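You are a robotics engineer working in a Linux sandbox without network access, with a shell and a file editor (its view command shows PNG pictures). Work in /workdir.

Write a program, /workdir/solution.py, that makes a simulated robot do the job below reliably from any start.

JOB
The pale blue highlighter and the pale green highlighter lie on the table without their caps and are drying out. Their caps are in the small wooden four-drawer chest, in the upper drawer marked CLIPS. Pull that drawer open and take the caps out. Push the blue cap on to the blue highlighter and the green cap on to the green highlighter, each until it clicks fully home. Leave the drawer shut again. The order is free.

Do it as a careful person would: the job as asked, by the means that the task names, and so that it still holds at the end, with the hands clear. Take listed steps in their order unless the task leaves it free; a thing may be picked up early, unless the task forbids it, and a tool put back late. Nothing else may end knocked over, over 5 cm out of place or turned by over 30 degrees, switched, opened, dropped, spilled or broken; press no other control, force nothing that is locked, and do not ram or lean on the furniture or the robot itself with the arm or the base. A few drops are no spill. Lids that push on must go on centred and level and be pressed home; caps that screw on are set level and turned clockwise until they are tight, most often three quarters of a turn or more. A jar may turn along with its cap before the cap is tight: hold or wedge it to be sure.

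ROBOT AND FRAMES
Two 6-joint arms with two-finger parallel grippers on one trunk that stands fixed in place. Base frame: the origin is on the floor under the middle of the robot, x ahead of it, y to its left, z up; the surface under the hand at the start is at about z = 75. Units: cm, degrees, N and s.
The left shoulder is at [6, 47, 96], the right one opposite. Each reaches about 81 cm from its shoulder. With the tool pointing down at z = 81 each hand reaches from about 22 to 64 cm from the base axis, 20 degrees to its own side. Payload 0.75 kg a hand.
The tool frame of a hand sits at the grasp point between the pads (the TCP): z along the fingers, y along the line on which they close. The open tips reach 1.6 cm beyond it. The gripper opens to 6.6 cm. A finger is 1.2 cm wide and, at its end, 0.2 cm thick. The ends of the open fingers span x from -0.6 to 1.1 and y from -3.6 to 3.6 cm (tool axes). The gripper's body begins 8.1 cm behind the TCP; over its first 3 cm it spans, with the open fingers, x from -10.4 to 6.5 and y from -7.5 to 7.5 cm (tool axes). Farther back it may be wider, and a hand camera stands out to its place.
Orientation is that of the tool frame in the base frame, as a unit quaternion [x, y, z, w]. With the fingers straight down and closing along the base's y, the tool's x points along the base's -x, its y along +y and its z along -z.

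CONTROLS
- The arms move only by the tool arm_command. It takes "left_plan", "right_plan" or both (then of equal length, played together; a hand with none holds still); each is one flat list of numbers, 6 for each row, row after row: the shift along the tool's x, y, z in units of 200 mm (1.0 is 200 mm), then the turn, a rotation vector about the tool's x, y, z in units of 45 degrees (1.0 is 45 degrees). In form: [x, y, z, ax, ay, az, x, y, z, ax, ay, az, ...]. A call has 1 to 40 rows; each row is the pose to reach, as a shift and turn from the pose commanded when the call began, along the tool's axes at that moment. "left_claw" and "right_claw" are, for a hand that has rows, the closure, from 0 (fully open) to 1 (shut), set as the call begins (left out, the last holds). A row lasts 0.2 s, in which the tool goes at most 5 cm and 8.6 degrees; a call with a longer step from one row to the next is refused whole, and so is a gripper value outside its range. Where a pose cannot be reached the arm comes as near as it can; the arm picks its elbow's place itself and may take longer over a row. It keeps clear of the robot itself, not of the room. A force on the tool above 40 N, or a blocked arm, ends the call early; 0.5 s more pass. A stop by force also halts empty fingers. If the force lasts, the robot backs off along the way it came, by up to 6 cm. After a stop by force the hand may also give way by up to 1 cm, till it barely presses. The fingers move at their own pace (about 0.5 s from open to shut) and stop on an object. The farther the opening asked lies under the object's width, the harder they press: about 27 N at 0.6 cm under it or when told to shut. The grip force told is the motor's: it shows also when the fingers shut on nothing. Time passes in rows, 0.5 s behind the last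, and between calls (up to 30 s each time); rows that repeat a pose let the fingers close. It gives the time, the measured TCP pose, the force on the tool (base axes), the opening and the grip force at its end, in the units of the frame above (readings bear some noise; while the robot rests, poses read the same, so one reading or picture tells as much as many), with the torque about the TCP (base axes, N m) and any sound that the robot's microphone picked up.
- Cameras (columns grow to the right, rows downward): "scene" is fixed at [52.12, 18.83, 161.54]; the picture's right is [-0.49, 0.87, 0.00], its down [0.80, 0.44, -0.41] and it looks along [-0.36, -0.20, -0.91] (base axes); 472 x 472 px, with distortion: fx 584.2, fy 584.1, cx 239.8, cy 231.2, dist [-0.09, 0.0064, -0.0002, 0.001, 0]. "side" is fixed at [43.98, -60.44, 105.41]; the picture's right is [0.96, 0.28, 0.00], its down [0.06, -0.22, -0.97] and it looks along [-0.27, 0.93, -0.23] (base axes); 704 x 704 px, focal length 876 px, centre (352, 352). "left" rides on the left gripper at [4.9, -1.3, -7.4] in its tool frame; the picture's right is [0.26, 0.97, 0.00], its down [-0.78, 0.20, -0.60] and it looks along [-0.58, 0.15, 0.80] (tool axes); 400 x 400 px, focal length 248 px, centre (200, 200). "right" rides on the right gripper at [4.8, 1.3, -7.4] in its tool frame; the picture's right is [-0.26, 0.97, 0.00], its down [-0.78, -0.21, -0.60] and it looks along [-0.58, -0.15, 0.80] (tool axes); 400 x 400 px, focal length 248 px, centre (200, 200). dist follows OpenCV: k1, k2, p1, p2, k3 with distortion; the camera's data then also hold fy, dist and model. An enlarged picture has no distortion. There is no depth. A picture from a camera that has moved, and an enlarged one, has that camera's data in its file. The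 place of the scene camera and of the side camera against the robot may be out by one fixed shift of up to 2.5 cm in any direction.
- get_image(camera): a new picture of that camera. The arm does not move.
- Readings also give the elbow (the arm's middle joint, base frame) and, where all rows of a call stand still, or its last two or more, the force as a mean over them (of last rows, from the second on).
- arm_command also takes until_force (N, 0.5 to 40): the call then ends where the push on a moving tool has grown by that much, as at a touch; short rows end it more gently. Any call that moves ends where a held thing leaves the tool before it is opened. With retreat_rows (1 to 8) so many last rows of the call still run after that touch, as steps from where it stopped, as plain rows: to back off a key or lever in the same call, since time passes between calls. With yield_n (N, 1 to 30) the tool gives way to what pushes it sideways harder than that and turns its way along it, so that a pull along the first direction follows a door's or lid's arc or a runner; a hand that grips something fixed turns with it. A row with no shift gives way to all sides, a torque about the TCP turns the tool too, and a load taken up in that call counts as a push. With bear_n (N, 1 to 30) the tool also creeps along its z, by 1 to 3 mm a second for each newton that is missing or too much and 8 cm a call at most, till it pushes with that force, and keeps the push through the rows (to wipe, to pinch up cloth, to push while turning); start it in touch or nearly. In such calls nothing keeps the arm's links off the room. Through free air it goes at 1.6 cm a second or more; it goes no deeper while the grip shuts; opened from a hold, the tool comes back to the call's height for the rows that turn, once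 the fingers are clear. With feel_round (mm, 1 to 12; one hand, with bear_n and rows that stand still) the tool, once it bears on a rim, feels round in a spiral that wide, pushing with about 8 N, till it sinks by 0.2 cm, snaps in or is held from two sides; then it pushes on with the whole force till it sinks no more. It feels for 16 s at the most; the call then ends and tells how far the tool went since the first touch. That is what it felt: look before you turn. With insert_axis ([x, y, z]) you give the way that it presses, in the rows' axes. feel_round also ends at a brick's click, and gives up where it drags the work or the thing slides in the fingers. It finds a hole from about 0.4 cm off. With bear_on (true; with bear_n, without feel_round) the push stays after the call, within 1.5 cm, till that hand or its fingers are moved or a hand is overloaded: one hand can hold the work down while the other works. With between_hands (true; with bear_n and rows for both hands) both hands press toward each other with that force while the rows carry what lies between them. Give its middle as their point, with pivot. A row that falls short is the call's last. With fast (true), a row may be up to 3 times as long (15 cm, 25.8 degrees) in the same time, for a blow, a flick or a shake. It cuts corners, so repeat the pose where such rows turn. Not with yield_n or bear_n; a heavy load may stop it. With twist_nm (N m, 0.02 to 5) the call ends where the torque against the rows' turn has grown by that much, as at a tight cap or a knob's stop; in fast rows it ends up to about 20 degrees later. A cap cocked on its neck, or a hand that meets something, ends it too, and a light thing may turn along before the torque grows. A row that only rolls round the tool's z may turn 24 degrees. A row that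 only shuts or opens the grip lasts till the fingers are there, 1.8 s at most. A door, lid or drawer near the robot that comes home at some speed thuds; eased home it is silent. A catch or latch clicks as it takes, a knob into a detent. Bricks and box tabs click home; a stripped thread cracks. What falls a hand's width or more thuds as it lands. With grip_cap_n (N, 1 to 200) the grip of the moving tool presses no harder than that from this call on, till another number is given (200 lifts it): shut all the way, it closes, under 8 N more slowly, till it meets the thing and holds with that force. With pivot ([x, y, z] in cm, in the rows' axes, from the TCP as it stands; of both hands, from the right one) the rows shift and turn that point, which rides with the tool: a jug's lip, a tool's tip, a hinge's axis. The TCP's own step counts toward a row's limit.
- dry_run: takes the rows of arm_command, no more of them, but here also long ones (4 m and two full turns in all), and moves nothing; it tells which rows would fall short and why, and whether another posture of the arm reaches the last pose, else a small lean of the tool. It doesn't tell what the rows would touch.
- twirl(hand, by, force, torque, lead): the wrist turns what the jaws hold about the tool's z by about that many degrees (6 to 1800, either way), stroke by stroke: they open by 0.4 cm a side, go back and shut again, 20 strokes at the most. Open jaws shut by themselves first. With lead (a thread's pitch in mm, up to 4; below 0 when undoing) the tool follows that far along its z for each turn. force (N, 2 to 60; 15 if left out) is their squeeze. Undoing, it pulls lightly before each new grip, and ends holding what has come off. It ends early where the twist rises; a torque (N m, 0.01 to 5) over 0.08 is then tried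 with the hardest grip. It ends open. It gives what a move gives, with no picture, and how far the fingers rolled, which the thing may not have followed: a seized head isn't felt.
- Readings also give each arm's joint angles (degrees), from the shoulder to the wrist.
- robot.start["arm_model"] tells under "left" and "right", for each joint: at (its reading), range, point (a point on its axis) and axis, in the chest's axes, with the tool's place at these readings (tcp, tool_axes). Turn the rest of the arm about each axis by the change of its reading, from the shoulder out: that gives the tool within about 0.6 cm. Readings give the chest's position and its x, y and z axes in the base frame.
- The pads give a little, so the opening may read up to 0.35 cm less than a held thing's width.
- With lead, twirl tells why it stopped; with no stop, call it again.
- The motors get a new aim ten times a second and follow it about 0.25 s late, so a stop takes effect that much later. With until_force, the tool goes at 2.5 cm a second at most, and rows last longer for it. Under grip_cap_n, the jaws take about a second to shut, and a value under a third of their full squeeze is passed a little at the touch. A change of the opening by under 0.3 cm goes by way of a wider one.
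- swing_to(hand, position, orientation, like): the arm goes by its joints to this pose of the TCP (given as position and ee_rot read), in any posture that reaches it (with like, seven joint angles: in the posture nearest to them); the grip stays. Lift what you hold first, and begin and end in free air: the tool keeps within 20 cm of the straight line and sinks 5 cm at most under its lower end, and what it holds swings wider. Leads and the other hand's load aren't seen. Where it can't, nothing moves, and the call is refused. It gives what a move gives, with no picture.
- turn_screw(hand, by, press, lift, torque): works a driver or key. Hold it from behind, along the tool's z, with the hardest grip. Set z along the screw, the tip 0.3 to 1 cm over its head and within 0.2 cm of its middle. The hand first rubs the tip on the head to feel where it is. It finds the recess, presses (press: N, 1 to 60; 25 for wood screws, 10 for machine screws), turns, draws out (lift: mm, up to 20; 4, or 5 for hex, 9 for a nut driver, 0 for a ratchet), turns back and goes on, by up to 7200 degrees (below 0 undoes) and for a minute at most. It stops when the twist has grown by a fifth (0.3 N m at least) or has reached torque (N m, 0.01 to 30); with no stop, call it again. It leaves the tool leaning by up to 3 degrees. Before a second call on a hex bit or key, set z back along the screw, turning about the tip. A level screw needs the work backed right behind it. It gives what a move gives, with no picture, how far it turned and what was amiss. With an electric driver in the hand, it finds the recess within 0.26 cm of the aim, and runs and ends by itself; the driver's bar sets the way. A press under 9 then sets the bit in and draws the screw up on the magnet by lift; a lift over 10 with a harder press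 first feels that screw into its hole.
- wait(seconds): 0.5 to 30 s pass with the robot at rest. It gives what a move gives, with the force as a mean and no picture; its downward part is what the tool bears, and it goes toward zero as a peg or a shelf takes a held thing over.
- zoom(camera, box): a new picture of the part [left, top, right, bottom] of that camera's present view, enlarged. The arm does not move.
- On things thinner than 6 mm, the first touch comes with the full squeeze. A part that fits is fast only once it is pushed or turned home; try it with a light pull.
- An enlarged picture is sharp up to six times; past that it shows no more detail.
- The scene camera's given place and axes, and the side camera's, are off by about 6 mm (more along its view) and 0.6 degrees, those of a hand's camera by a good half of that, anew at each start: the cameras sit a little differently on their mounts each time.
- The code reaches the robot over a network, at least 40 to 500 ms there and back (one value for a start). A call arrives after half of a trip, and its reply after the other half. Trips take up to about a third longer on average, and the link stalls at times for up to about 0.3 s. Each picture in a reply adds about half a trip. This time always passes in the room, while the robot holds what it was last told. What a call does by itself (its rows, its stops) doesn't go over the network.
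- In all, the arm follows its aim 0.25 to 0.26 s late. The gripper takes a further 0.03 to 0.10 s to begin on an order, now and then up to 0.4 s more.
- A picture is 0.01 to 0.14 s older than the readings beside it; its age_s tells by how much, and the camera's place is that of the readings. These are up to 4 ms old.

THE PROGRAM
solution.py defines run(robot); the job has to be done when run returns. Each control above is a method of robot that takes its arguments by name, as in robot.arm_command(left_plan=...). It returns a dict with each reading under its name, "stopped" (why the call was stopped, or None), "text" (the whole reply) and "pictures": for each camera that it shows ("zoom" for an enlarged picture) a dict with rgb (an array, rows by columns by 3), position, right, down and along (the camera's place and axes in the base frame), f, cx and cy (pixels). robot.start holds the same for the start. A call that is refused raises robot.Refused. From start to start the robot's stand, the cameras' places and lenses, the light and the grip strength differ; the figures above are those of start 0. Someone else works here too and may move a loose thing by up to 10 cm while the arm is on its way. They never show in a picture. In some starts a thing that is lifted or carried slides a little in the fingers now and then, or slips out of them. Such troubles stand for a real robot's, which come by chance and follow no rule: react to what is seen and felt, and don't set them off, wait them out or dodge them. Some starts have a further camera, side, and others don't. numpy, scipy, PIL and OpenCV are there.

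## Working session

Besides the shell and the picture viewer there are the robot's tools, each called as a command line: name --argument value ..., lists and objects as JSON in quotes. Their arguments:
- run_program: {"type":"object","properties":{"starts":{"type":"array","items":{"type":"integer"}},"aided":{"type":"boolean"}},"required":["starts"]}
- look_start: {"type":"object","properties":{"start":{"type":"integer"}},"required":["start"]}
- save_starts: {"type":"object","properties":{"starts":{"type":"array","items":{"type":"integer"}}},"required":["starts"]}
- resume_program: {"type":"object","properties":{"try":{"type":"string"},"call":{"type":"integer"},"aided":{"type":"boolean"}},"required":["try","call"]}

Start 0 reads:
time: 0.0
left_position: [39.14, 30.41, 107.29]
left_ee_rot: [0.0, 1.0, 0.003, -0.005]
left_contact_force: [-0.3, 0.0, -0.3]
left_ft_torque: [-0.01, 0.01, 0.01]
left_opening: 6.59
left_grasp_force: 0.2
left_joint angles: [26.6, 2.7, 0.0, 84.3, 0.0, 93.7, 26.5]
left_elbow: [12.59, 43.7, 125.71]
right_position: [33.94, -9.93, 98.48]
right_ee_rot: [-0.001, 1.0, -0.006, -0.003]
right_contact_force: [0.1, 0.0, 0.5]
right_ft_torque: [0.08, -0.05, 0.01]
right_opening: 6.59
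right_grasp_force: 0.1
right_joint angles: [53.0, 22.2, 0.0, 73.7, 0.0, 84.9, 52.9]
right_elbow: [16.1, -33.5, 121.5]
chest position: [-0.01, 0.0, 96.0]
chest axes: [[1.0, 0.0, 0.0], [0.0, 1.0, 0.0], [0.0, 0.0, 1.0]]
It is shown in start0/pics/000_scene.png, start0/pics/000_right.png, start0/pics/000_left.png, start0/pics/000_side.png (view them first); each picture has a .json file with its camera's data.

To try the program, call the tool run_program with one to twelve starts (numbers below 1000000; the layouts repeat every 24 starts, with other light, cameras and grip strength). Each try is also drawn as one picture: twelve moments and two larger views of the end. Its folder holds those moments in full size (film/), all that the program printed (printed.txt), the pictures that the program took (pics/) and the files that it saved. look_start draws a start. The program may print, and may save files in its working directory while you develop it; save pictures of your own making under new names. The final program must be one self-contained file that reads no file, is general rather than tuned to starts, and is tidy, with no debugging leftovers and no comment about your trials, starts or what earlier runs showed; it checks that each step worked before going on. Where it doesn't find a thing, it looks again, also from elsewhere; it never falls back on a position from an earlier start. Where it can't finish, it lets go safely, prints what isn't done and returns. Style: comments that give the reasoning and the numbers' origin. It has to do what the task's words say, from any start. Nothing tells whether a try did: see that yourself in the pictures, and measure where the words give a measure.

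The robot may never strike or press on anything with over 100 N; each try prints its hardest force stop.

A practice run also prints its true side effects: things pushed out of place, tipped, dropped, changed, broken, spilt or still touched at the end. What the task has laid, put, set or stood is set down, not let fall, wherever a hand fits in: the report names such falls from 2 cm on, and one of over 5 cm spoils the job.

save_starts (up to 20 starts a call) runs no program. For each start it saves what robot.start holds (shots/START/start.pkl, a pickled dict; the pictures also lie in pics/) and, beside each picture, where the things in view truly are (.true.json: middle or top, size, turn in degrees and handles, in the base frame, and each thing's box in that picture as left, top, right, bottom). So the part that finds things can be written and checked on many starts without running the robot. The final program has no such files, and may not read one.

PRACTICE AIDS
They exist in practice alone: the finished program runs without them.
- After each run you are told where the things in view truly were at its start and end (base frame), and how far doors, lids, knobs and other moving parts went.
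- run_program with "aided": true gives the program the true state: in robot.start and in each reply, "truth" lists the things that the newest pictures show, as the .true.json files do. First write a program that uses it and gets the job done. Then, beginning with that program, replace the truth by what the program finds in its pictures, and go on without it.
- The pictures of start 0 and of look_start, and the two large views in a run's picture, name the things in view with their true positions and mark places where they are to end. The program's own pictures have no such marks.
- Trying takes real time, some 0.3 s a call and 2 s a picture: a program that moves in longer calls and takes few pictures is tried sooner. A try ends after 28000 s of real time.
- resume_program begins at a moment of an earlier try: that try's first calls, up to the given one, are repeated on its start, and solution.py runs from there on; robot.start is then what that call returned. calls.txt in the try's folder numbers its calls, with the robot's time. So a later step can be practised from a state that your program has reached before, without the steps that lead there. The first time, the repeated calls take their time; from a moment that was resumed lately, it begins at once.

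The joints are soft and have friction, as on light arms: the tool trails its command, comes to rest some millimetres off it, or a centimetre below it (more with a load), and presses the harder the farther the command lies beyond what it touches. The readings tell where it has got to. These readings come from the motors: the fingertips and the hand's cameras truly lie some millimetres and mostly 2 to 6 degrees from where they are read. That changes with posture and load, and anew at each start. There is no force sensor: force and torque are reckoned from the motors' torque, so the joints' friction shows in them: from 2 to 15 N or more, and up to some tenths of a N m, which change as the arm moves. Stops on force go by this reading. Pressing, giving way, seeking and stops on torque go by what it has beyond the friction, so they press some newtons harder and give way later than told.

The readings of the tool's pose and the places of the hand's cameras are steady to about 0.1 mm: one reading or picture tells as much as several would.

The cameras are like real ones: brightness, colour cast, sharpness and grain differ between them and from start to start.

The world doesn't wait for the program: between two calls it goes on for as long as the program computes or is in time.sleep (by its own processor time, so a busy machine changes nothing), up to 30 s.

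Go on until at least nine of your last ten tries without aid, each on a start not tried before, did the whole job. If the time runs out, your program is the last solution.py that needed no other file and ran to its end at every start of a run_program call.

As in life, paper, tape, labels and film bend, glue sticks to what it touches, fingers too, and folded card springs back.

```bash
cd /workdir; ls -laR . | head -60; cat start0/pics/*.json; nproc; free -g; python3 -c "import cv2, scipy, numpy; print(cv2.__version__, scipy.__version__, numpy.__version__)"; pip list 2>/dev/null
```

```text
.:
total 16
drwxr-xr-x  4 agent agent 4096 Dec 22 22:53 .
drwxr-xr-x 22 root  root  4096 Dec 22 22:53 ..
drwxr-xr-x  2 agent agent 4096 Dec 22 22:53 pics
drwxr-xr-x  3 agent agent 4096 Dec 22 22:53 start0

./pics:
total 8
drwxr-xr-x 2 agent agent 4096 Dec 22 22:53 .
drwxr-xr-x 4 agent agent 4096 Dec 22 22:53 ..

./start0:
total 12
drwxr-xr-x 3 agent agent 4096 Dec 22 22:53 .
drwxr-xr-x 4 agent agent 4096 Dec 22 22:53 ..
drwxr-xr-x 2 agent agent 4096 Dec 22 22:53 pics

./start0/pics:
total 1340
drwxr-xr-x 2 agent agent   4096 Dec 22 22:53 .
drwxr-xr-x 3 agent agent   4096 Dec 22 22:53 ..
-rw-r--r-- 1 agent agent    195 Jan  1  1970 000_left.json
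-rw-r--r-- 1 agent agent 252554 Jan  1  1970 000_left.png
-rw-r--r-- 1 agent agent    198 Jan  1  1970 000_right.json
-rw-r--r-- 1 agent agent 234049 Jan  1  1970 000_right.png
-rw-r--r-- 1 agent agent    271 Jan  1  1970 000_scene.json
-rw-r--r-- 1 agent agent 305239 Jan  1  1970 000_scene.png
-rw-r--r-- 1 agent agent    194 Jan  1  1970 000_side.json
-rw-r--r-- 1 agent agent 545270 Jan  1  1970 000_side.png
{"position": [34.33, 29.09, 114.67], "right": [-0.2555, 0.9668, 0.008], "down": [0.7811, 0.2015, 0.5911], "along": [0.5697, 0.1573, -0.8066], "f": 247.8, "cx": 200.0, "cy": 200.0, "age_s": 0.039}{"position": [28.99, -8.67, 105.82], "right": [0.2537, 0.9672, -0.0126], "down": [0.7802, -0.1969, 0.5937], "along": [0.5718, -0.1605, -0.8046], "f": 247.8, "cx": 200.0, "cy": 200.0, "age_s": 0.042}{"position": [52.12, 18.83, 161.54], "right": [-0.4877, 0.873, 0.0], "down": [0.7958, 0.4445, -0.4112], "along": [-0.3589, -0.2005, -0.9116], "f": 584.2, "cx": 239.8, "cy": 231.2, "fy": 584.1, "dist": [-0.09, 0.0064, -0.0002, 0.001, 0], "model": "radial", "age_s": 0.022}{"position": [43.98, -60.44, 105.41], "right": [0.9601, 0.2795, 0.0], "down": [0.0646, -0.222, -0.9729], "along": [-0.272, 0.9341, -0.2312], "f": 876.3, "cx": 352.0, "cy": 352.0, "age_s": 0.016}2
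               total        used        free      shared  buff/cache   available
Mem:               3           0           3           0           0           3
Swap:              0           0           0
4.12.0 1.16.1 2.3.5
```

View /workdir/start0/pics/000_scene.png

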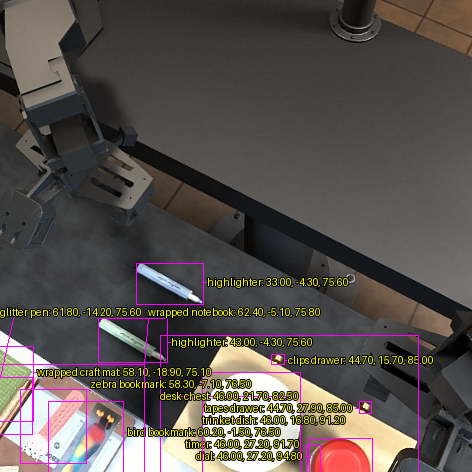

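View /workdir/start0/pics/000_right.png

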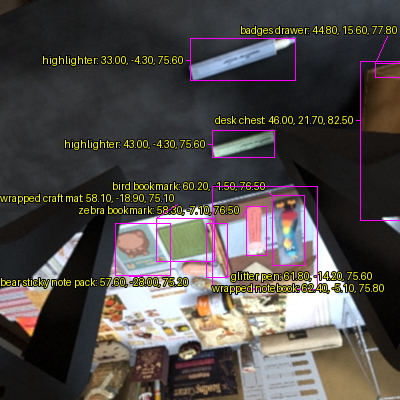

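View /workdir/start0/pics/000_left.png

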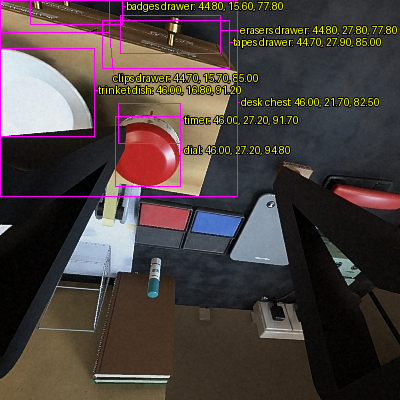

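View /workdir/start0/pics/000_side.png

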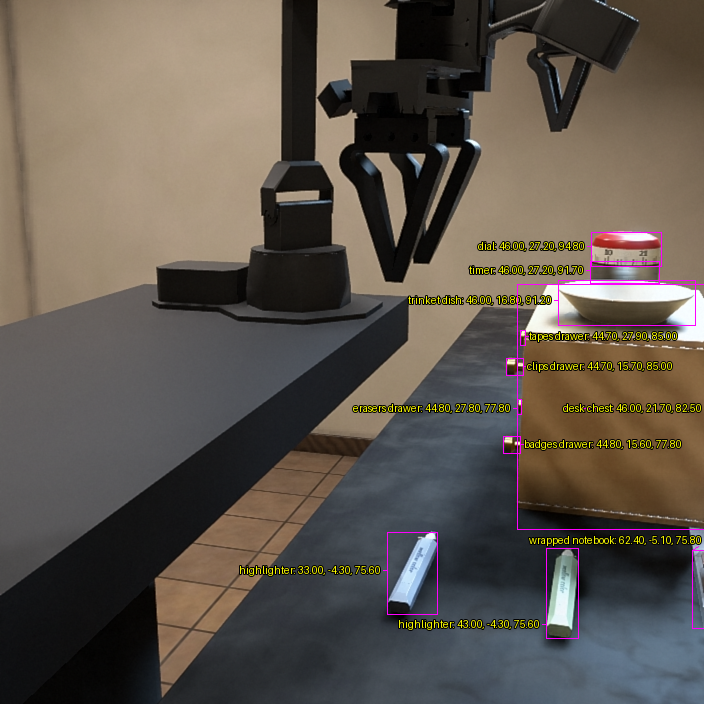

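save_starts --starts '[0,1,2,3,4,5,6,7,8,9,10,11]'

```text
shots/0: start.pkl, pics/000_scene.true.json, pics/000_right.true.json, pics/000_left.true.json, pics/000_side.true.json
shots/1: start.pkl, pics/000_scene.true.json, pics/000_right.true.json, pics/000_left.true.json, pics/000_side.true.json
shots/2: start.pkl, pics/000_scene.true.json, pics/000_right.true.json, pics/000_left.true.json, pics/000_side.true.json
shots/3: start.pkl, pics/000_scene.true.json, pics/000_right.true.json, pics/000_left.true.json, pics/000_side.true.json
shots/4: start.pkl, pics/000_scene.true.json, pics/000_right.true.json, pics/000_left.true.json, pics/000_side.true.json
shots/5: start.pkl, pics/000_scene.true.json, pics/000_right.true.json, pics/000_left.true.json, pics/000_side.true.json
shots/6: start.pkl, pics/000_scene.true.json, pics/000_right.true.json, pics/000_left.true.json, pics/000_side.true.json
shots/7: start.pkl, pics/000_scene.true.json, pics/000_right.true.json, pics/000_left.true.json, pics/000_side.true.json
shots/8: start.pkl, pics/000_scene.true.json, pics/000_right.true.json, pics/000_left.true.json, pics/000_side.true.json
shots/9: start.pkl, pics/000_scene.true.json, pics/000_right.true.json, pics/000_left.true.json, pics/000_side.true.json
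shots/10: start.pkl, pics/000_scene.true.json, pics/000_right.true.json, pics/000_left.true.json, pics/000_side.true.json
shots/11: start.pkl, pics/000_scene.true.json, pics/000_right.true.json, pics/000_left.true.json, pics/000_side.true.json
```

look_start --start 1

```text
time: 0.0
left_position: [40.91, 25.44, 101.94]
left_ee_rot: [0.002, 1.0, 0.003, -0.004]
left_contact_force: [-0.6, -0.3, 0.7]
left_ft_torque: [0.01, 0.03, -0.01]
left_opening: 6.59
left_grasp_force: 0.0
left_joint angles: [31.7, 10.6, 0.0, 84.2, 0.0, 85.8, 31.5]
left_elbow: [15.71, 41.0, 124.39]
right_position: [32.88, -12.98, 103.1]
right_ee_rot: [0.0, 1.0, -0.004, -0.004]
right_contact_force: [0.2, -1.0, 0.0]
right_ft_torque: [-0.01, -0.02, 0.03]
right_opening: 6.59
right_grasp_force: 0.1
right_joint angles: [51.6, 15.3, 0.0, 75.3, 0.1, 90.2, 51.6]
right_elbow: [14.48, -36.3, 123.4]
chest position: [0.02, 0.01, 95.99]
chest axes: [[1.0, -0.0002, 0.0], [0.0002, 1.0, 0.0], [0.0, 0.0, 1.0]]
pictures: runs/002_start1/pics/000_scene.png, runs/002_start1/pics/000_right.png, runs/002_start1/pics/000_left.png, runs/002_start1/pics/000_side.png
```

save_starts --starts '[12,13,14,15,16,17,18,19,20,21,22,23]'

```text
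shots/12: start.pkl, pics/000_scene.true.json, pics/000_right.true.json, pics/000_left.true.json, pics/000_side.true.json
shots/13: start.pkl, pics/000_scene.true.json, pics/000_right.true.json, pics/000_left.true.json, pics/000_side.true.json
shots/14: start.pkl, pics/000_scene.true.json, pics/000_right.true.json, pics/000_left.true.json, pics/000_side.true.json
shots/15: start.pkl, pics/000_scene.true.json, pics/000_right.true.json, pics/000_left.true.json, pics/000_side.true.json
shots/16: start.pkl, pics/000_scene.true.json, pics/000_right.true.json, pics/000_left.true.json, pics/000_side.true.json
shots/17: start.pkl, pics/000_scene.true.json, pics/000_right.true.json, pics/000_left.true.json, pics/000_side.true.json
shots/18: start.pkl, pics/000_scene.true.json, pics/000_right.true.json, pics/000_left.true.json, pics/000_side.true.json
shots/19: start.pkl, pics/000_scene.true.json, pics/000_right.true.json, pics/000_left.true.json, pics/000_side.true.json
shots/20: start.pkl, pics/000_scene.true.json, pics/000_right.true.json, pics/000_left.true.json, pics/000_side.true.json
shots/21: start.pkl, pics/000_scene.true.json, pics/000_right.true.json, pics/000_left.true.json, pics/000_side.true.json
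shots/22: start.pkl, pics/000_scene.true.json, pics/000_right.true.json, pics/000_left.true.json, pics/000_side.true.json
shots/23: start.pkl, pics/000_scene.true.json, pics/000_right.true.json, pics/000_left.true.json, pics/000_side.true.json
```

```bash
cd /workdir; ls shots/0 shots/0/pics; cat shots/0/pics/000_scene.true.json; echo; python3 -c "
import pickle
d=pickle.load(open('shots/0/start.pkl','rb'))
for k,v in d.items():
    if k=='pictures':
        for c,p in v.items(): print(c,{a:(b if a!='rgb' else b.shape) for a,b in p.items()})
    else: print(k,repr(v))
"
```

```text
shots/0:
pics
start.pkl

shots/0/pics:
000_left.json
000_left.png
000_left.true.json
000_right.json
000_right.png
000_right.true.json
000_scene.json
000_scene.png
000_scene.true.json
000_side.json
000_side.png
000_side.true.json
{"time_s": 0.0, "things": [{"name": "clips drawer", "centre": [44.7, 15.7, 85.0], "handles": [[36.9, 15.7, 85.5]], "moves": "slides", "axis": [-1.0, 0.0, 0.0], "now": 0.03, "shut_open": [0.0, 11.0], "box": [271, 354, 284, 364]}, {"name": "highlighter", "centre": [33.0, -4.3, 75.6], "size": [1.2, 1.5, 11.3], "yaw": -90.0, "tilt": 90, "foot_top_z": [75.0, 76.2], "box": [136, 263, 203, 304]}, {"name": "highlighter", "centre": [43.0, -4.3, 75.6], "size": [1.2, 1.5, 11.3], "yaw": -90.0, "tilt": 90, "foot_top_z": [75.0, 76.2], "box": [98, 318, 167, 362]}, {"name": "dial", "centre": [46.0, 27.2, 94.8], "moves": "turns", "axis": [0.0, 0.0, -1.0], "pivot": [46.0, 27.2, 94.0], "now": 0.0, "shut_open": [0.0, 355.0], "box": [309, 438, 372, 478]}, {"name": "timer", "centre": [46.0, 27.2, 91.7], "size": [6.2, 6.2, 3.4], "yaw": -90.0, "tilt": 0, "foot_top_z": [90.0, 93.5], "box": [306, 445, 320, 478]}, {"name": "trinket dish", "centre": [46.0, 16.8, 91.2], "size": [11.0, 11.0, 2.4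], "yaw": -90.0, "tilt": 0, "foot_top_z": [90.0, 92.4], "box": [202, 372, 300, 473]}, {"name": "tapes drawer", "centre": [44.7, 27.9, 85.0], "handles": [[36.9, 27.9, 85.5]], "moves": "slides", "axis": [-1.0, 0.0, 0.0], "now": 0.04, "shut_open": [0.0, 11.0], "box": [359, 401, 371, 413]}, {"name": "desk chest", "centre": [46.0, 21.7, 82.5], "size": [25.0, 15.0, 15.0], "yaw": -90.0, "tilt": 0, "foot_top_z": [75.0, 90.0], "box": [160, 335, 418, 477]}, {"name": "erasers drawer", "centre": [44.8, 27.8, 77.8], "handles": [[37.0, 27.9, 78.3]], "moves": "slides", "axis": [-1.0, 0.0, 0.0], "now": 0.0, "shut_open": [0.0, 11.0]}, {"name": "badges drawer", "centre": [44.8, 15.6, 77.8], "handles": [[37.0, 15.7, 78.3]], "moves": "slides", "axis": [-1.0, 0.0, 0.0], "now": 0.0, "shut_open": [0.0, 11.0]}, {"name": "zebra bookmark", "centre": [58.3, -7.1, 76.5], "size": [3.7, 10.8, 0.1], "yaw": -90.0, "tilt": 0, "foot_top_z": [76.5, 76.6], "box": [20, 389, 86, 463]}, {"name": "wrapped craft mat", "centre": [58.1, -18.9, 75.1], "size": [8.3, 8.3, 0.2], "yaw": -91.0, "tilt": 0, "foot_top_z": [75.0, 75.3], "box": [-6, 346, 33, 421]}, {"name": "bird bookmark", "centre": [60.2, -1.5, 76.5], "size": [4.1, 15.1, 0.0], "yaw": -90.0, "tilt": 0, "foot_top_z": [76.5, 76.5], "box": [48, 401, 123, 477]}, {"name": "glitter pen", "centre": [61.8, -14.2, 75.6], "size": [13.7, 1.1, 1.2], "yaw": 180.0, "tilt": 0, "foot_top_z": [75.0, 76.3], "box": [-5, 377, 32, 434]}, {"name": "wrapped notebook", "centre": [62.4, -5.1, 75.8], "size": [14.6, 20.9, 1.5], "yaw": -90.0, "tilt": 0, "foot_top_z": [75.0, 76.5], "box": [-5, 364, 144, 477]}, {"name": "bear sticky note pack", "centre": [57.6, -28.0, 75.2], "size": [8.3, 10.4, 0.3], "yaw": -90.0, "tilt": 0, "foot_top_z": [75.0, 75.4]}]}
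stopped None
text 'time: 0.0\nleft_position: [39.14, 30.41, 107.29]\nleft_ee_rot: [0.0, 1.0, 0.003, -0.005]\nleft_contact_force: [-0.3, 0.0, -0.3]\nleft_ft_torque: [-0.01, 0.01, 0.01]\nleft_opening: 6.59\nleft_grasp_force: 0.2\nleft_joint angles: [26.6, 2.7, 0.0, 84.3, 0.0, 93.7, 26.5]\nleft_elbow: [12.59, 43.7, 125.71]\nright_position: [33.94, -9.93, 98.48]\nright_ee_rot: [-0.001, 1.0, -0.006, -0.003]\nright_contact_force: [0.1, 0.0, 0.5]\nright_ft_torque: [0.08, -0.05, 0.01]\nright_opening: 6.59\nright_grasp_force: 0.1\nright_joint angles: [53.0, 22.2, 0.0, 73.7, 0.0, 84.9, 52.9]\nright_elbow: [16.1, -33.5, 121.5]\nchest position: [-0.01, 0.0, 96.0]\nchest axes: [[1.0, 0.0, 0.0], [0.0, 1.0, 0.0], [0.0, 0.0, 1.0]]'
time 0.0
left_position [39.14, 30.41, 107.29]
left_ee_rot [0.0, 1.0, 0.003, -0.005]
left_contact_force [-0.3, 0.0, -0.3]
left_ft_torque [-0.01, 0.01, 0.01]
left_opening 6.59
left_grasp_force 0.2
left_joint angles [26.6, 2.7, 0.0, 84.3, 0.0, 93.7, 26.5]
left_elbow [12.59, 43.7, 125.71]
right_position [33.94, -9.93, 98.48]
right_ee_rot [-0.001, 1.0, -0.006, -0.003]
right_contact_force [0.1, 0.0, 0.5]
right_ft_torque [0.08, -0.05, 0.01]
right_opening 6.59
right_grasp_force 0.1
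right_joint angles [53.0, 22.2, 0.0, 73.7, 0.0, 84.9, 52.9]
right_elbow [16.1, -33.5, 121.5]
chest position [-0.01, 0.0, 96.0]
chest axes [[1.0, 0.0, 0.0], [0.0, 1.0, 0.0], [0.0, 0.0, 1.0]]
scene {'position': array([ 52.12,  18.83, 161.54]), 'right': array([-0.4877,  0.873 ,  0.    ]), 'down': array([ 0.7958,  0.4445, -0.4112]), 'along': array([-0.3589, -0.2005, -0.9116]), 'f': 584.2, 'cx': 239.8, 'cy': 231.2, 'fy': 584.1, 'dist': array([-0.09  ,  0.0064, -0.0002,  0.001 ,  0.    ]), 'model': 'radial', 'age_s': 0.022, 'rgb': (472, 472, 3)}
right {'position': array([ 28.99,  -8.67, 105.82]), 'right': array([ 0.2537,  0.9672, -0.0126]), 'down': array([ 0.7802, -0.1969,  0.5937]), 'along': array([ 0.5718, -0.1605, -0.8046]), 'f': 247.8, 'cx': 200.0, 'cy': 200.0, 'age_s': 0.042, 'rgb': (400, 400, 3)}
left {'position': array([ 34.33,  29.09, 114.67]), 'right': array([-0.2555,  0.9668,  0.008 ]), 'down': array([0.7811, 0.2015, 0.5911]), 'along': array([ 0.5697,  0.1573, -0.8066]), 'f': 247.8, 'cx': 200.0, 'cy': 200.0, 'age_s': 0.039, 'rgb': (400, 400, 3)}
side {'position': array([ 43.98, -60.44, 105.41]), 'right': array([0.9601, 0.2795, 0.    ]), 'down': array([ 0.0646, -0.222 , -0.9729]), 'along': array([-0.272 ,  0.9341, -0.2312]), 'f': 876.3, 'cx': 352.0, 'cy': 352.0, 'age_s': 0.016, 'rgb': (704, 704, 3)}
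arm_model {'left': {'at': [26.61, 2.68, 0.0, 84.33, -0.03, 93.68, 26.52], 'range': [[-175.0, 175.0], [-104.0, 70.0], [0.0, 0.0], [2.0, 178.0], [-175.0, 175.0], [-105.0, 126.0], [-175.0, 175.0]], 'point': [[6.0, 47.0, -4.81], [6.0, 47.0, 0.0], [6.0, 47.0, 0.0], [12.57, 43.71, 29.69], [30.43, 34.76, 30.73], [39.36, 30.29, 31.25], [39.25, 30.35, 20.78]], 'axis': [[0.0, 0.0, -1.0], [0.4478, 0.8941, 0.0], [0.0, 0.0, 0.0], [0.4478, 0.8941, 0.0], [-0.8929, 0.4472, -0.0521], [0.4478, 0.8941, 0.0005], [0.0107, -0.0059, 0.9999]], 'slides': [False, False, False, False, False, False, False], 'tcp': [39.15, 30.41, 11.28], 'tool_axes': [[-1.0, 0.0007, 0.0099], [0.0007, 1.0, 0.0059], [-0.0099, 0.0059, -0.9999]]}, 'right': {'at': [53.0, 22.19, 0.0, 73.69, -0.01, 84.94, 52.85], 'range': [[-175.0, 175.0], [-104.0, 70.0], [0.0, 0.0], [2.0, 178.0], [-175.0, 175.0], [-105.0, 126.0], [-175.0, 175.0]], 'point': [[6.0, -47.0, -4.8], [6.0, -47.0, 0.0], [6.0, -47.0, 0.0], [16.14, -33.55, 25.53], [28.11, -17.66, 23.48], [34.09, -9.71, 22.46], [34.0, -9.83, 11.98]], 'axis': [[0.0, 0.0, 1.0], [-0.7987, 0.6018, 0.0], [0.0, 0.0, 0.0], [-0.7987, 0.6018, 0.0], [0.5986, 0.7945, -0.1024], [-0.7987, 0.6018, -0.0001], [-0.0086, -0.0115, -0.9999]], 'slides': [False, False, False, False, False, False, False], 'tcp': [33.93, -9.94, 2.48], 'tool_axes': [[-1.0, -0.0018, 0.0078], [-0.0019, 0.9999, -0.0115], [-0.0078, -0.0115, -0.9999]]}}
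```

```bash
cd /workdir; cat > tools_sum.py <<'E'
import json,glob,pickle,numpy as np
for s in range(24):
    T={}
    hl=[]
    for f in glob.glob(f'shots/{s}/pics/*.true.json'):
        for t in json.load(open(f))['things']:
            if t['name']=='highlighter':
                k=(tuple(t['centre']),t['yaw'])
                if k not in hl: hl.append(k)
            T[t['name']]=t
    d=pickle.load(open(f'shots/{s}/start.pkl','rb'))
    c=T.get('desk chest',{})
    print(s,list(d['pictures']),'chest',c.get('centre'),c.get('yaw'),c.get('size'),'clips',T.get('clips drawer',{}).get('handles'),'hl',hl)
    print('    ',d['left_position'],d['right_position'],d['pictures']['scene']['position'],d['pictures']['scene']['rgb'].shape,d['pictures']['scene']['f'],d['pictures']['left']['f'], d['arm_model']['left']['point'][1], d['chest position'])
    print('    ',[(n,t['handles'][0][1:]) for n,t in T.items() if 'drawer' in n], [n for n in T if 'drawer' not in n and n not in('highlighter','desk chest')])
E
python3 tools_sum.py
python3 -c "
from PIL import Image
for cam in ['scene']:
  for k in range(2):
    W=Image.new('RGB',(4*472,3*472))
    for i in range(12):
        s=k*12+i
        W.paste(Image.open(f'shots/{s}/pics/000_{cam}.png').resize((472,472)),((i%4)*472,(i//4)*472))
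    W.save(f'pics/all_{cam}_{k}.png')
"
```

```text
0 ['scene', 'right', 'left', 'side'] chest [46.0, 21.7, 82.5] -90.0 [25.0, 15.0, 15.0] clips [[36.9, 15.7, 85.5]] hl [((33.0, -4.3, 75.6), -90.0), ((43.0, -4.3, 75.6), -90.0)]
     [39.14, 30.41, 107.29] [33.94, -9.93, 98.48] [ 52.12  18.83 161.54] (472, 472, 3) 584.2 247.8 [6.0, 47.0, 0.0] [-0.01, 0.0, 96.0]
     [('clips drawer', [15.7, 85.5]), ('tapes drawer', [27.9, 85.5]), ('erasers drawer', [27.9, 78.3]), ('badges drawer', [15.7, 78.3])] ['dial', 'timer', 'trinket dish', 'zebra bookmark', 'wrapped craft mat', 'bird bookmark', 'glitter pen', 'wrapped notebook', 'bear sticky note pack']
1 ['scene', 'right', 'left', 'side'] chest [41.0, 16.7, 82.5] -90.0 [25.0, 15.0, 15.0] clips [[31.9, 10.6, 85.5]] hl [((28.0, -9.4, 75.6), -90.0), ((38.0, -9.4, 75.6), -90.0)]
     [40.91, 25.44, 101.94] [32.88, -12.98, 103.1] [  2.59  -8.13 163.78] (472, 472, 3) 492.9 247.8 [6.0, 47.0, 0.0] [0.02, 0.01, 95.99]
     [('clips drawer', [10.6, 85.5]), ('tapes drawer', [22.8, 85.5]), ('erasers drawer', [22.8, 78.3]), ('badges drawer', [10.6, 78.3])] ['dial', 'timer', 'trinket dish', 'tape dispenser', 'zebra bookmark', 'rubber stamp', 'bird bookmark', 'wrapped craft mat', 'wrapped notebook']
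2 ['scene', 'right', 'left', 'side'] chest [51.0, 16.7, 82.5] -90.0 [25.0, 15.0, 15.0] clips [[41.9, 10.7, 85.5]] hl [((38.0, -9.3, 75.6), -90.0), ((48.0, -9.3, 75.6), -90.0)]
     [36.13, 21.04, 101.71] [32.41, -14.13, 99.46] [ 49.4   13.5  162.45] (472, 472, 3) 565.7 247.8 [6.0, 47.0, 0.0] [-0.01, -0.01, 95.99]
     [('clips drawer', [10.7, 85.5]), ('tapes drawer', [22.9, 85.5]), ('erasers drawer', [22.9, 78.3]), ('badges drawer', [10.7, 78.3])] ['dial', 'timer', 'trinket dish', 'zebra bookmark', 'wrapped craft mat', 'bird bookmark', 'glitter pen', 'wrapped notebook', 'bear sticky note pack']
3 ['scene', 'right', 'left', 'side'] chest [46.0, 11.7, 82.5] -90.0 [25.0, 15.0, 15.0] clips [[36.9, 5.6, 85.5]] hl [((33.0, -14.4, 75.6), -90.0), ((43.0, -14.4, 75.6), -90.0)]
     [32.07, 15.12, 105.06] [37.32, -18.93, 101.43] [ 19.64   0.72 165.45] (472, 472, 3) 462.1 247.8 [6.0, 47.0, 0.0] [-0.0, 0.03, 96.0]
     [('clips drawer', [5.6, 85.5]), ('tapes drawer', [17.8, 85.5]), ('erasers drawer', [17.8, 78.3]), ('badges drawer', [5.6, 78.3])] ['dial', 'timer', 'trinket dish', 'zebra bookmark', 'bird bookmark', 'wrapped craft mat', 'glitter pen', 'wrapped notebook', 'pencil']
4 ['scene', 'right', 'left', 'side'] chest [46.0, 16.7, 82.5] -90.0 [25.0, 15.0, 15.0] clips [[36.9, 10.6, 85.5]] hl [((33.0, -9.4, 75.6), -90.0), ((43.0, -9.4, 75.6), -90.0)]
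     [35.47, 22.16, 106.05] [38.98, -15.12, 96.05] [  3.27 -15.89 160.03] (472, 472, 3) 518.4 247.8 [6.0, 47.0, 0.0] [-0.02, -0.0, 96.0]
     [('clips drawer', [10.6, 85.5]), ('tapes drawer', [22.8, 85.5]), ('erasers drawer', [22.8, 78.3]), ('badges drawer', [10.6, 78.3])] ['dial', 'timer', 'trinket dish', 'zebra bookmark', 'wrapped craft mat', 'bird bookmark', 'glitter pen', 'wrapped notebook', 'pencil']
5 ['scene', 'right', 'left', 'side'] chest [46.0, 21.7, 82.5] -90.0 [25.0, 15.0, 15.0] clips [[36.9, 15.7, 85.5]] hl [((33.0, -4.3, 75.6), -90.0), ((43.0, -4.3, 75.6), -90.0)]
     [36.97, 25.05, 104.39] [34.99, -5.0, 99.68] [ 13.47  27.   161.74] (472, 472, 3) 498.1 247.8 [6.0, 47.0, 0.0] [-0.01, 0.02, 96.01]
     [('clips drawer', [15.7, 85.5]), ('tapes drawer', [27.9, 85.5]), ('erasers drawer', [27.9, 78.3]), ('badges drawer', [15.7, 78.3])] ['dial', 'timer', 'trinket dish', 'zebra bookmark', 'bird bookmark', 'wrapped notebook', 'wrapped craft mat', 'glitter pen', 'pencil']
6 ['scene', 'right', 'left', 'side'] chest [41.0, 16.7, 82.5] -90.0 [25.0, 15.0, 15.0] clips [[31.9, 10.6, 85.5]] hl [((28.0, -9.4, 75.6), -90.0), ((38.0, -9.4, 75.6), -90.0)]
     [36.38, 20.68, 102.89] [27.37, -9.55, 107.19] [ -7.69  12.48 159.57] (472, 472, 3) 553.7 247.8 [6.0, 47.0, 0.0] [0.0, 0.01, 96.0]
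     [('clips drawer', [10.6, 85.5]), ('tapes drawer', [22.8, 85.5]), ('erasers drawer', [22.8, 78.3]), ('badges drawer', [10.6, 78.3])] ['dial', 'timer', 'trinket dish', 'tape dispenser', 'rubber stamp', 'zebra bookmark', 'bird bookmark', 'ink pad', 'wrapped craft mat']
7 ['scene', 'right', 'left', 'side'] chest [51.0, 16.7, 82.5] -90.0 [25.0, 15.0, 15.0] clips [[41.9, 10.6, 85.5]] hl [((38.0, -9.4, 75.6), -90.0), ((48.0, -9.4, 75.6), -90.0)]
     [36.64, 20.19, 102.53] [34.14, -9.45, 102.92] [ 34.94  11.46 200.28] (472, 472, 3) 584.2 247.8 [6.0, 47.0, 0.0] [-0.01, -0.01, 96.03]
     [('clips drawer', [10.6, 85.5]), ('tapes drawer', [22.8, 85.5]), ('erasers drawer', [22.8, 78.3]), ('badges drawer', [10.6, 78.3])] ['dial', 'timer', 'trinket dish', 'zebra bookmark', 'bird bookmark', 'tape dispenser', 'wrapped craft mat', 'wrapped notebook', 'glitter pen']
8 ['scene', 'right', 'left', 'side'] chest [46.0, 11.7, 82.5] -90.0 [25.0, 15.0, 15.0] clips [[36.9, 5.6, 85.5]] hl [((33.0, -14.4, 75.6), -90.0), ((43.0, -14.4, 75.6), -90.0)]
     [33.57, 11.38, 104.95] [44.12, -26.43, 99.8] [ 11.56 -22.82 161.83] (472, 472, 3) 432.1 247.8 [6.0, 47.0, 0.0] [-0.02, 0.01, 95.98]
     [('clips drawer', [5.6, 85.5]), ('tapes drawer', [17.8, 85.5]), ('erasers drawer', [17.8, 78.3]), ('badges drawer', [5.6, 78.3])] ['dial', 'timer', 'trinket dish', 'wrapped craft mat', 'zebra bookmark', 'glitter pen', 'bear sticky note pack', 'pencil', 'glue tape roller']
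9 ['scene', 'right', 'left', 'side'] chest [46.0, 16.7, 82.5] -90.0 [25.0, 15.0, 15.0] clips [[36.9, 10.6, 85.5]] hl [((33.0, -9.4, 75.6), -90.0), ((43.0, -9.4, 75.6), -90.0)]
     [35.65, 21.88, 100.1] [26.69, -11.34, 107.41] [ 39.55   9.33 164.39] (472, 472, 3) 538.2 247.8 [6.0, 47.0, 0.0] [0.01, -0.01, 96.0]
     [('clips drawer', [10.6, 85.5]), ('tapes drawer', [22.8, 85.5]), ('erasers drawer', [22.8, 78.3]), ('badges drawer', [10.6, 78.3])] ['dial', 'timer', 'trinket dish', 'tape dispenser', 'letter scale tare button', 'bird bookmark', 'zebra bookmark', 'ink pad']
10 ['scene', 'right', 'left', 'side'] chest [46.0, 21.7, 82.5] -90.0 [25.0, 15.0, 15.0] clips [[36.9, 15.6, 85.5]] hl [((33.0, -4.4, 75.6), -90.0), ((43.0, -4.4, 75.6), -90.0)]
     [43.37, 28.42, 98.2] [28.49, -5.22, 103.76] [ 40.14  18.89 164.38] (472, 472, 3) 548.9 247.8 [6.0, 47.0, 0.0] [0.02, 0.0, 95.99]
     [('clips drawer', [15.6, 85.5]), ('tapes drawer', [27.8, 85.5]), ('erasers drawer', [27.8, 78.3]), ('badges drawer', [15.6, 78.3])] ['dial', 'timer', 'trinket dish', 'tape dispenser', 'rubber stamp', 'ink pad', 'bird bookmark', 'zebra bookmark']
11 ['scene', 'right', 'left', 'side'] chest [41.0, 16.7, 82.5] -90.0 [25.0, 15.0, 15.0] clips [[31.9, 10.7, 85.5]] hl [((28.0, -9.3, 75.6), -90.0), ((38.0, -9.3, 75.6), -90.0)]
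     [35.71, 21.85, 106.29] [34.33, -8.62, 99.42] [  6.26  14.88 163.9 ] (472, 472, 3) 495.1 247.8 [6.0, 47.0, 0.0] [-0.0, 0.02, 96.01]
     [('clips drawer', [10.7, 85.5]), ('tapes drawer', [22.9, 85.5]), ('erasers drawer', [22.9, 78.3]), ('badges drawer', [10.7, 78.3])] ['dial', 'timer', 'trinket dish', 'zebra bookmark', 'bird bookmark', 'wrapped notebook', 'wrapped craft mat', 'glitter pen', 'pencil']
12 ['scene', 'right', 'left', 'side'] chest [51.0, 16.7, 82.5] -90.0 [25.0, 15.0, 15.0] clips [[41.9, 10.6, 85.5]] hl [((38.0, -9.4, 75.6), -90.0), ((48.0, -9.4, 75.6), -90.0)]
     [35.44, 22.23, 100.7] [34.37, -8.33, 99.67] [ 51.55 -15.42 160.36] (472, 472, 3) 494.6 247.8 [6.0, 47.0, 0.0] [0.01, 0.0, 96.0]
     [('clips drawer', [10.6, 85.5]), ('tapes drawer', [22.8, 85.5]), ('erasers drawer', [22.8, 78.3]), ('badges drawer', [10.6, 78.3])] ['dial', 'timer', 'trinket dish', 'zebra bookmark', 'bird bookmark', 'wrapped craft mat', 'wrapped notebook', 'glitter pen', 'tape dispenser']
13 ['scene', 'right', 'left', 'side'] chest [46.0, 11.7, 82.5] -90.0 [25.0, 15.0, 15.0] clips [[36.9, 5.6, 85.5]] hl [((33.0, -14.4, 75.6), -90.0), ((43.0, -14.4, 75.6), -90.0)]
     [32.73, 13.7, 105.41] [30.88, -17.32, 107.44] [ 47.87   4.02 197.49] (472, 472, 3) 584.2 247.8 [6.0, 47.0, 0.0] [0.0, 0.01, 95.99]
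     [('clips drawer', [5.6, 85.5]), ('tapes drawer', [17.8, 85.5]), ('erasers drawer', [17.8, 78.3]), ('badges drawer', [5.6, 78.3])] ['dial', 'timer', 'trinket dish', 'zebra bookmark', 'bird bookmark', 'wrapped craft mat', 'tape dispenser', 'wrapped notebook', 'glitter pen']
14 ['scene', 'right', 'left', 'side'] chest [46.0, 16.7, 82.5] -90.0 [25.0, 15.0, 15.0] clips [[36.9, 10.6, 85.5]] hl [((33.0, -9.4, 75.6), -90.0), ((43.0, -9.4, 75.6), -90.0)]
     [30.57, 17.94, 106.85] [32.98, -12.9, 104.52] [  9.02   4.45 163.2 ] (472, 472, 3) 498.4 247.8 [6.0, 47.0, 0.0] [-0.0, 0.0, 95.99]
     [('clips drawer', [10.6, 85.5]), ('tapes drawer', [22.8, 85.5]), ('erasers drawer', [22.8, 78.3]), ('badges drawer', [10.6, 78.3])] ['dial', 'timer', 'trinket dish', 'zebra bookmark', 'bird bookmark', 'wrapped craft mat', 'wrapped notebook', 'glitter pen', 'pencil']
15 ['scene', 'right', 'left', 'side'] chest [46.0, 21.7, 82.5] -90.0 [25.0, 15.0, 15.0] clips [[36.9, 15.6, 85.5]] hl [((33.0, -4.4, 75.6), -90.0), ((43.0, -4.4, 75.6), -90.0)]
     [34.62, 23.51, 108.03] [34.22, -9.11, 98.52] [ 10.57  15.35 162.94] (472, 472, 3) 526.3 247.8 [6.0, 47.0, 0.0] [0.01, 0.0, 96.0]
     [('clips drawer', [15.6, 85.5]), ('tapes drawer', [27.8, 85.5]), ('erasers drawer', [27.8, 78.3]), ('badges drawer', [15.6, 78.3])] ['dial', 'timer', 'trinket dish', 'zebra bookmark', 'wrapped craft mat', 'bird bookmark', 'glitter pen', 'wrapped notebook', 'bear sticky note pack']
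16 ['scene', 'right', 'left', 'side'] chest [41.0, 16.7, 82.5] -90.0 [25.0, 15.0, 15.0] clips [[31.9, 10.6, 85.5]] hl [((28.0, -9.4, 75.6), -90.0), ((38.0, -9.4, 75.6), -90.0)]
     [32.33, 14.45, 102.09] [32.78, -13.44, 101.04] [ -1.97 -17.1  158.58] (472, 472, 3) 519.1 247.8 [6.0, 47.0, 0.0] [-0.0, 0.0, 96.01]
     [('clips drawer', [10.6, 85.5]), ('tapes drawer', [22.8, 85.5]), ('badges drawer', [10.6, 78.3]), ('erasers drawer', [22.8, 78.3])] ['dial', 'trinket dish', 'timer', 'zebra bookmark', 'bird bookmark', 'wrapped craft mat', 'wrapped notebook', 'glitter pen', 'pencil']
17 ['scene', 'right', 'left', 'side'] chest [51.0, 16.7, 82.5] -90.0 [25.0, 15.0, 15.0] clips [[41.9, 10.6, 85.5]] hl [((38.0, -9.4, 75.6), -90.0), ((48.0, -9.4, 75.6), -90.0)]
     [31.14, 17.0, 105.19] [27.88, -8.08, 107.33] [ 43.31   6.85 198.72] (472, 472, 3) 584.2 247.8 [6.0, 47.0, 0.0] [-0.02, 0.01, 96.0]
     [('clips drawer', [10.6, 85.5]), ('tapes drawer', [22.8, 85.5]), ('badges drawer', [10.6, 78.3]), ('erasers drawer', [22.8, 78.3])] ['dial', 'timer', 'trinket dish']
18 ['scene', 'right', 'left', 'side'] chest [46.0, 11.7, 82.5] -90.0 [25.0, 15.0, 15.0] clips [[36.9, 5.7, 85.5]] hl [((33.0, -14.3, 75.6), -90.0), ((43.0, -14.3, 75.6), -90.0)]
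     [39.26, 14.25, 95.95] [41.61, -25.64, 98.56] [ 10.9  -10.09 162.87] (472, 472, 3) 509.1 247.8 [6.0, 47.0, 0.0] [-0.01, 0.01, 95.99]
     [('clips drawer', [5.7, 85.5]), ('tapes drawer', [17.9, 85.5]), ('erasers drawer', [17.9, 78.3]), ('badges drawer', [5.7, 78.3])] ['dial', 'timer', 'trinket dish', 'wrapped craft mat', 'zebra bookmark', 'glitter pen', 'bear sticky note pack', 'bird bookmark', 'pencil']
19 ['scene', 'right', 'left', 'side'] chest [46.0, 16.7, 82.5] -90.0 [25.0, 15.0, 15.0] clips [[36.9, 10.7, 85.5]] hl [((33.0, -9.3, 75.6), -90.0), ((43.0, -9.3, 75.6), -90.0)]
     [38.71, 15.91, 98.42] [32.31, -14.53, 104.98] [ 10.49  22.65 159.5 ] (472, 472, 3) 505.8 247.8 [6.0, 47.0, 0.0] [0.02, 0.01, 95.99]
     [('clips drawer', [10.7, 85.5]), ('tapes drawer', [22.9, 85.5]), ('badges drawer', [10.7, 78.3]), ('erasers drawer', [22.9, 78.3])] ['dial', 'trinket dish', 'timer', 'tape dispenser', 'bird bookmark', 'zebra bookmark', 'wrapped craft mat', 'glitter pen', 'wrapped notebook']
20 ['scene', 'right', 'left', 'side'] chest [46.0, 21.7, 82.5] -90.0 [25.0, 15.0, 15.0] clips [[36.9, 15.6, 85.5]] hl [((33.0, -4.4, 75.6), -90.0), ((43.0, -4.4, 75.6), -90.0)]
     [44.38, 36.19, 105.01] [34.01, -10.04, 101.76] [ -1.82  12.57 163.99] (472, 472, 3) 525.5 247.8 [6.0, 47.0, 0.0] [0.01, -0.0, 96.0]
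     [('clips drawer', [15.6, 85.5]), ('tapes drawer', [27.8, 85.5]), ('erasers drawer', [27.8, 78.3]), ('badges drawer', [15.6, 78.3])] ['dial', 'timer', 'trinket dish', 'rubber stamp', 'zebra bookmark', 'wrapped craft mat', 'letter scale tare button', 'bird bookmark', 'tape dispenser']
21 ['scene', 'right', 'left', 'side'] chest [41.0, 16.7, 82.5] -90.0 [25.0, 15.0, 15.0] clips [[31.9, 10.7, 85.5]] hl [((28.0, -9.3, 75.6), -90.0), ((38.0, -9.3, 75.6), -90.0)]
     [37.49, 25.09, 103.23] [33.23, -12.27, 99.85] [ 46.75  17.98 160.99] (472, 472, 3) 584.2 247.8 [6.0, 47.0, 0.0] [-0.01, 0.01, 95.98]
     [('clips drawer', [10.7, 85.5]), ('tapes drawer', [22.9, 85.5]), ('erasers drawer', [22.9, 78.3]), ('badges drawer', [10.7, 78.3])] ['dial', 'timer', 'trinket dish', 'zebra bookmark', 'bird bookmark', 'wrapped craft mat', 'wrapped notebook', 'glitter pen', 'tape dispenser']
22 ['scene', 'right', 'left', 'side'] chest [51.0, 16.7, 82.5] -90.0 [25.0, 15.0, 15.0] clips [[41.9, 10.6, 85.5]] hl [((38.0, -9.4, 75.6), -90.0), ((48.0, -9.4, 75.6), -90.0)]
     [35.83, 21.54, 99.92] [27.7, -8.6, 106.18] [ 10.39  15.6  162.18] (472, 472, 3) 564.3 247.8 [6.0, 47.0, 0.0] [-0.01, -0.0, 96.0]
     [('clips drawer', [10.6, 85.5]), ('tapes drawer', [22.8, 85.5]), ('erasers drawer', [22.8, 78.3]), ('badges drawer', [10.6, 78.3])] ['dial', 'timer', 'trinket dish', 'tape dispenser', 'rubber stamp']
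23 ['scene', 'right', 'left', 'side'] chest [46.0, 11.7, 82.5] -90.0 [25.0, 15.0, 15.0] clips [[36.9, 5.6, 85.5]] hl [((33.0, -14.4, 75.6), -90.0), ((43.0, -14.4, 75.6), -90.0)]
     [34.1, 9.56, 100.09] [32.96, -12.93, 102.42] [  3.55 -17.94 159.6 ] (472, 472, 3) 537.6 247.8 [6.0, 47.0, 0.0] [-0.0, 0.01, 95.99]
     [('clips drawer', [5.6, 85.5]), ('tapes drawer', [17.8, 85.5]), ('badges drawer', [5.6, 78.3]), ('erasers drawer', [17.8, 78.3])] ['trinket dish', 'dial', 'timer', 'zebra bookmark', 'bird bookmark', 'tape dispenser', 'wrapped notebook', 'wrapped craft mat', 'glitter pen']
```

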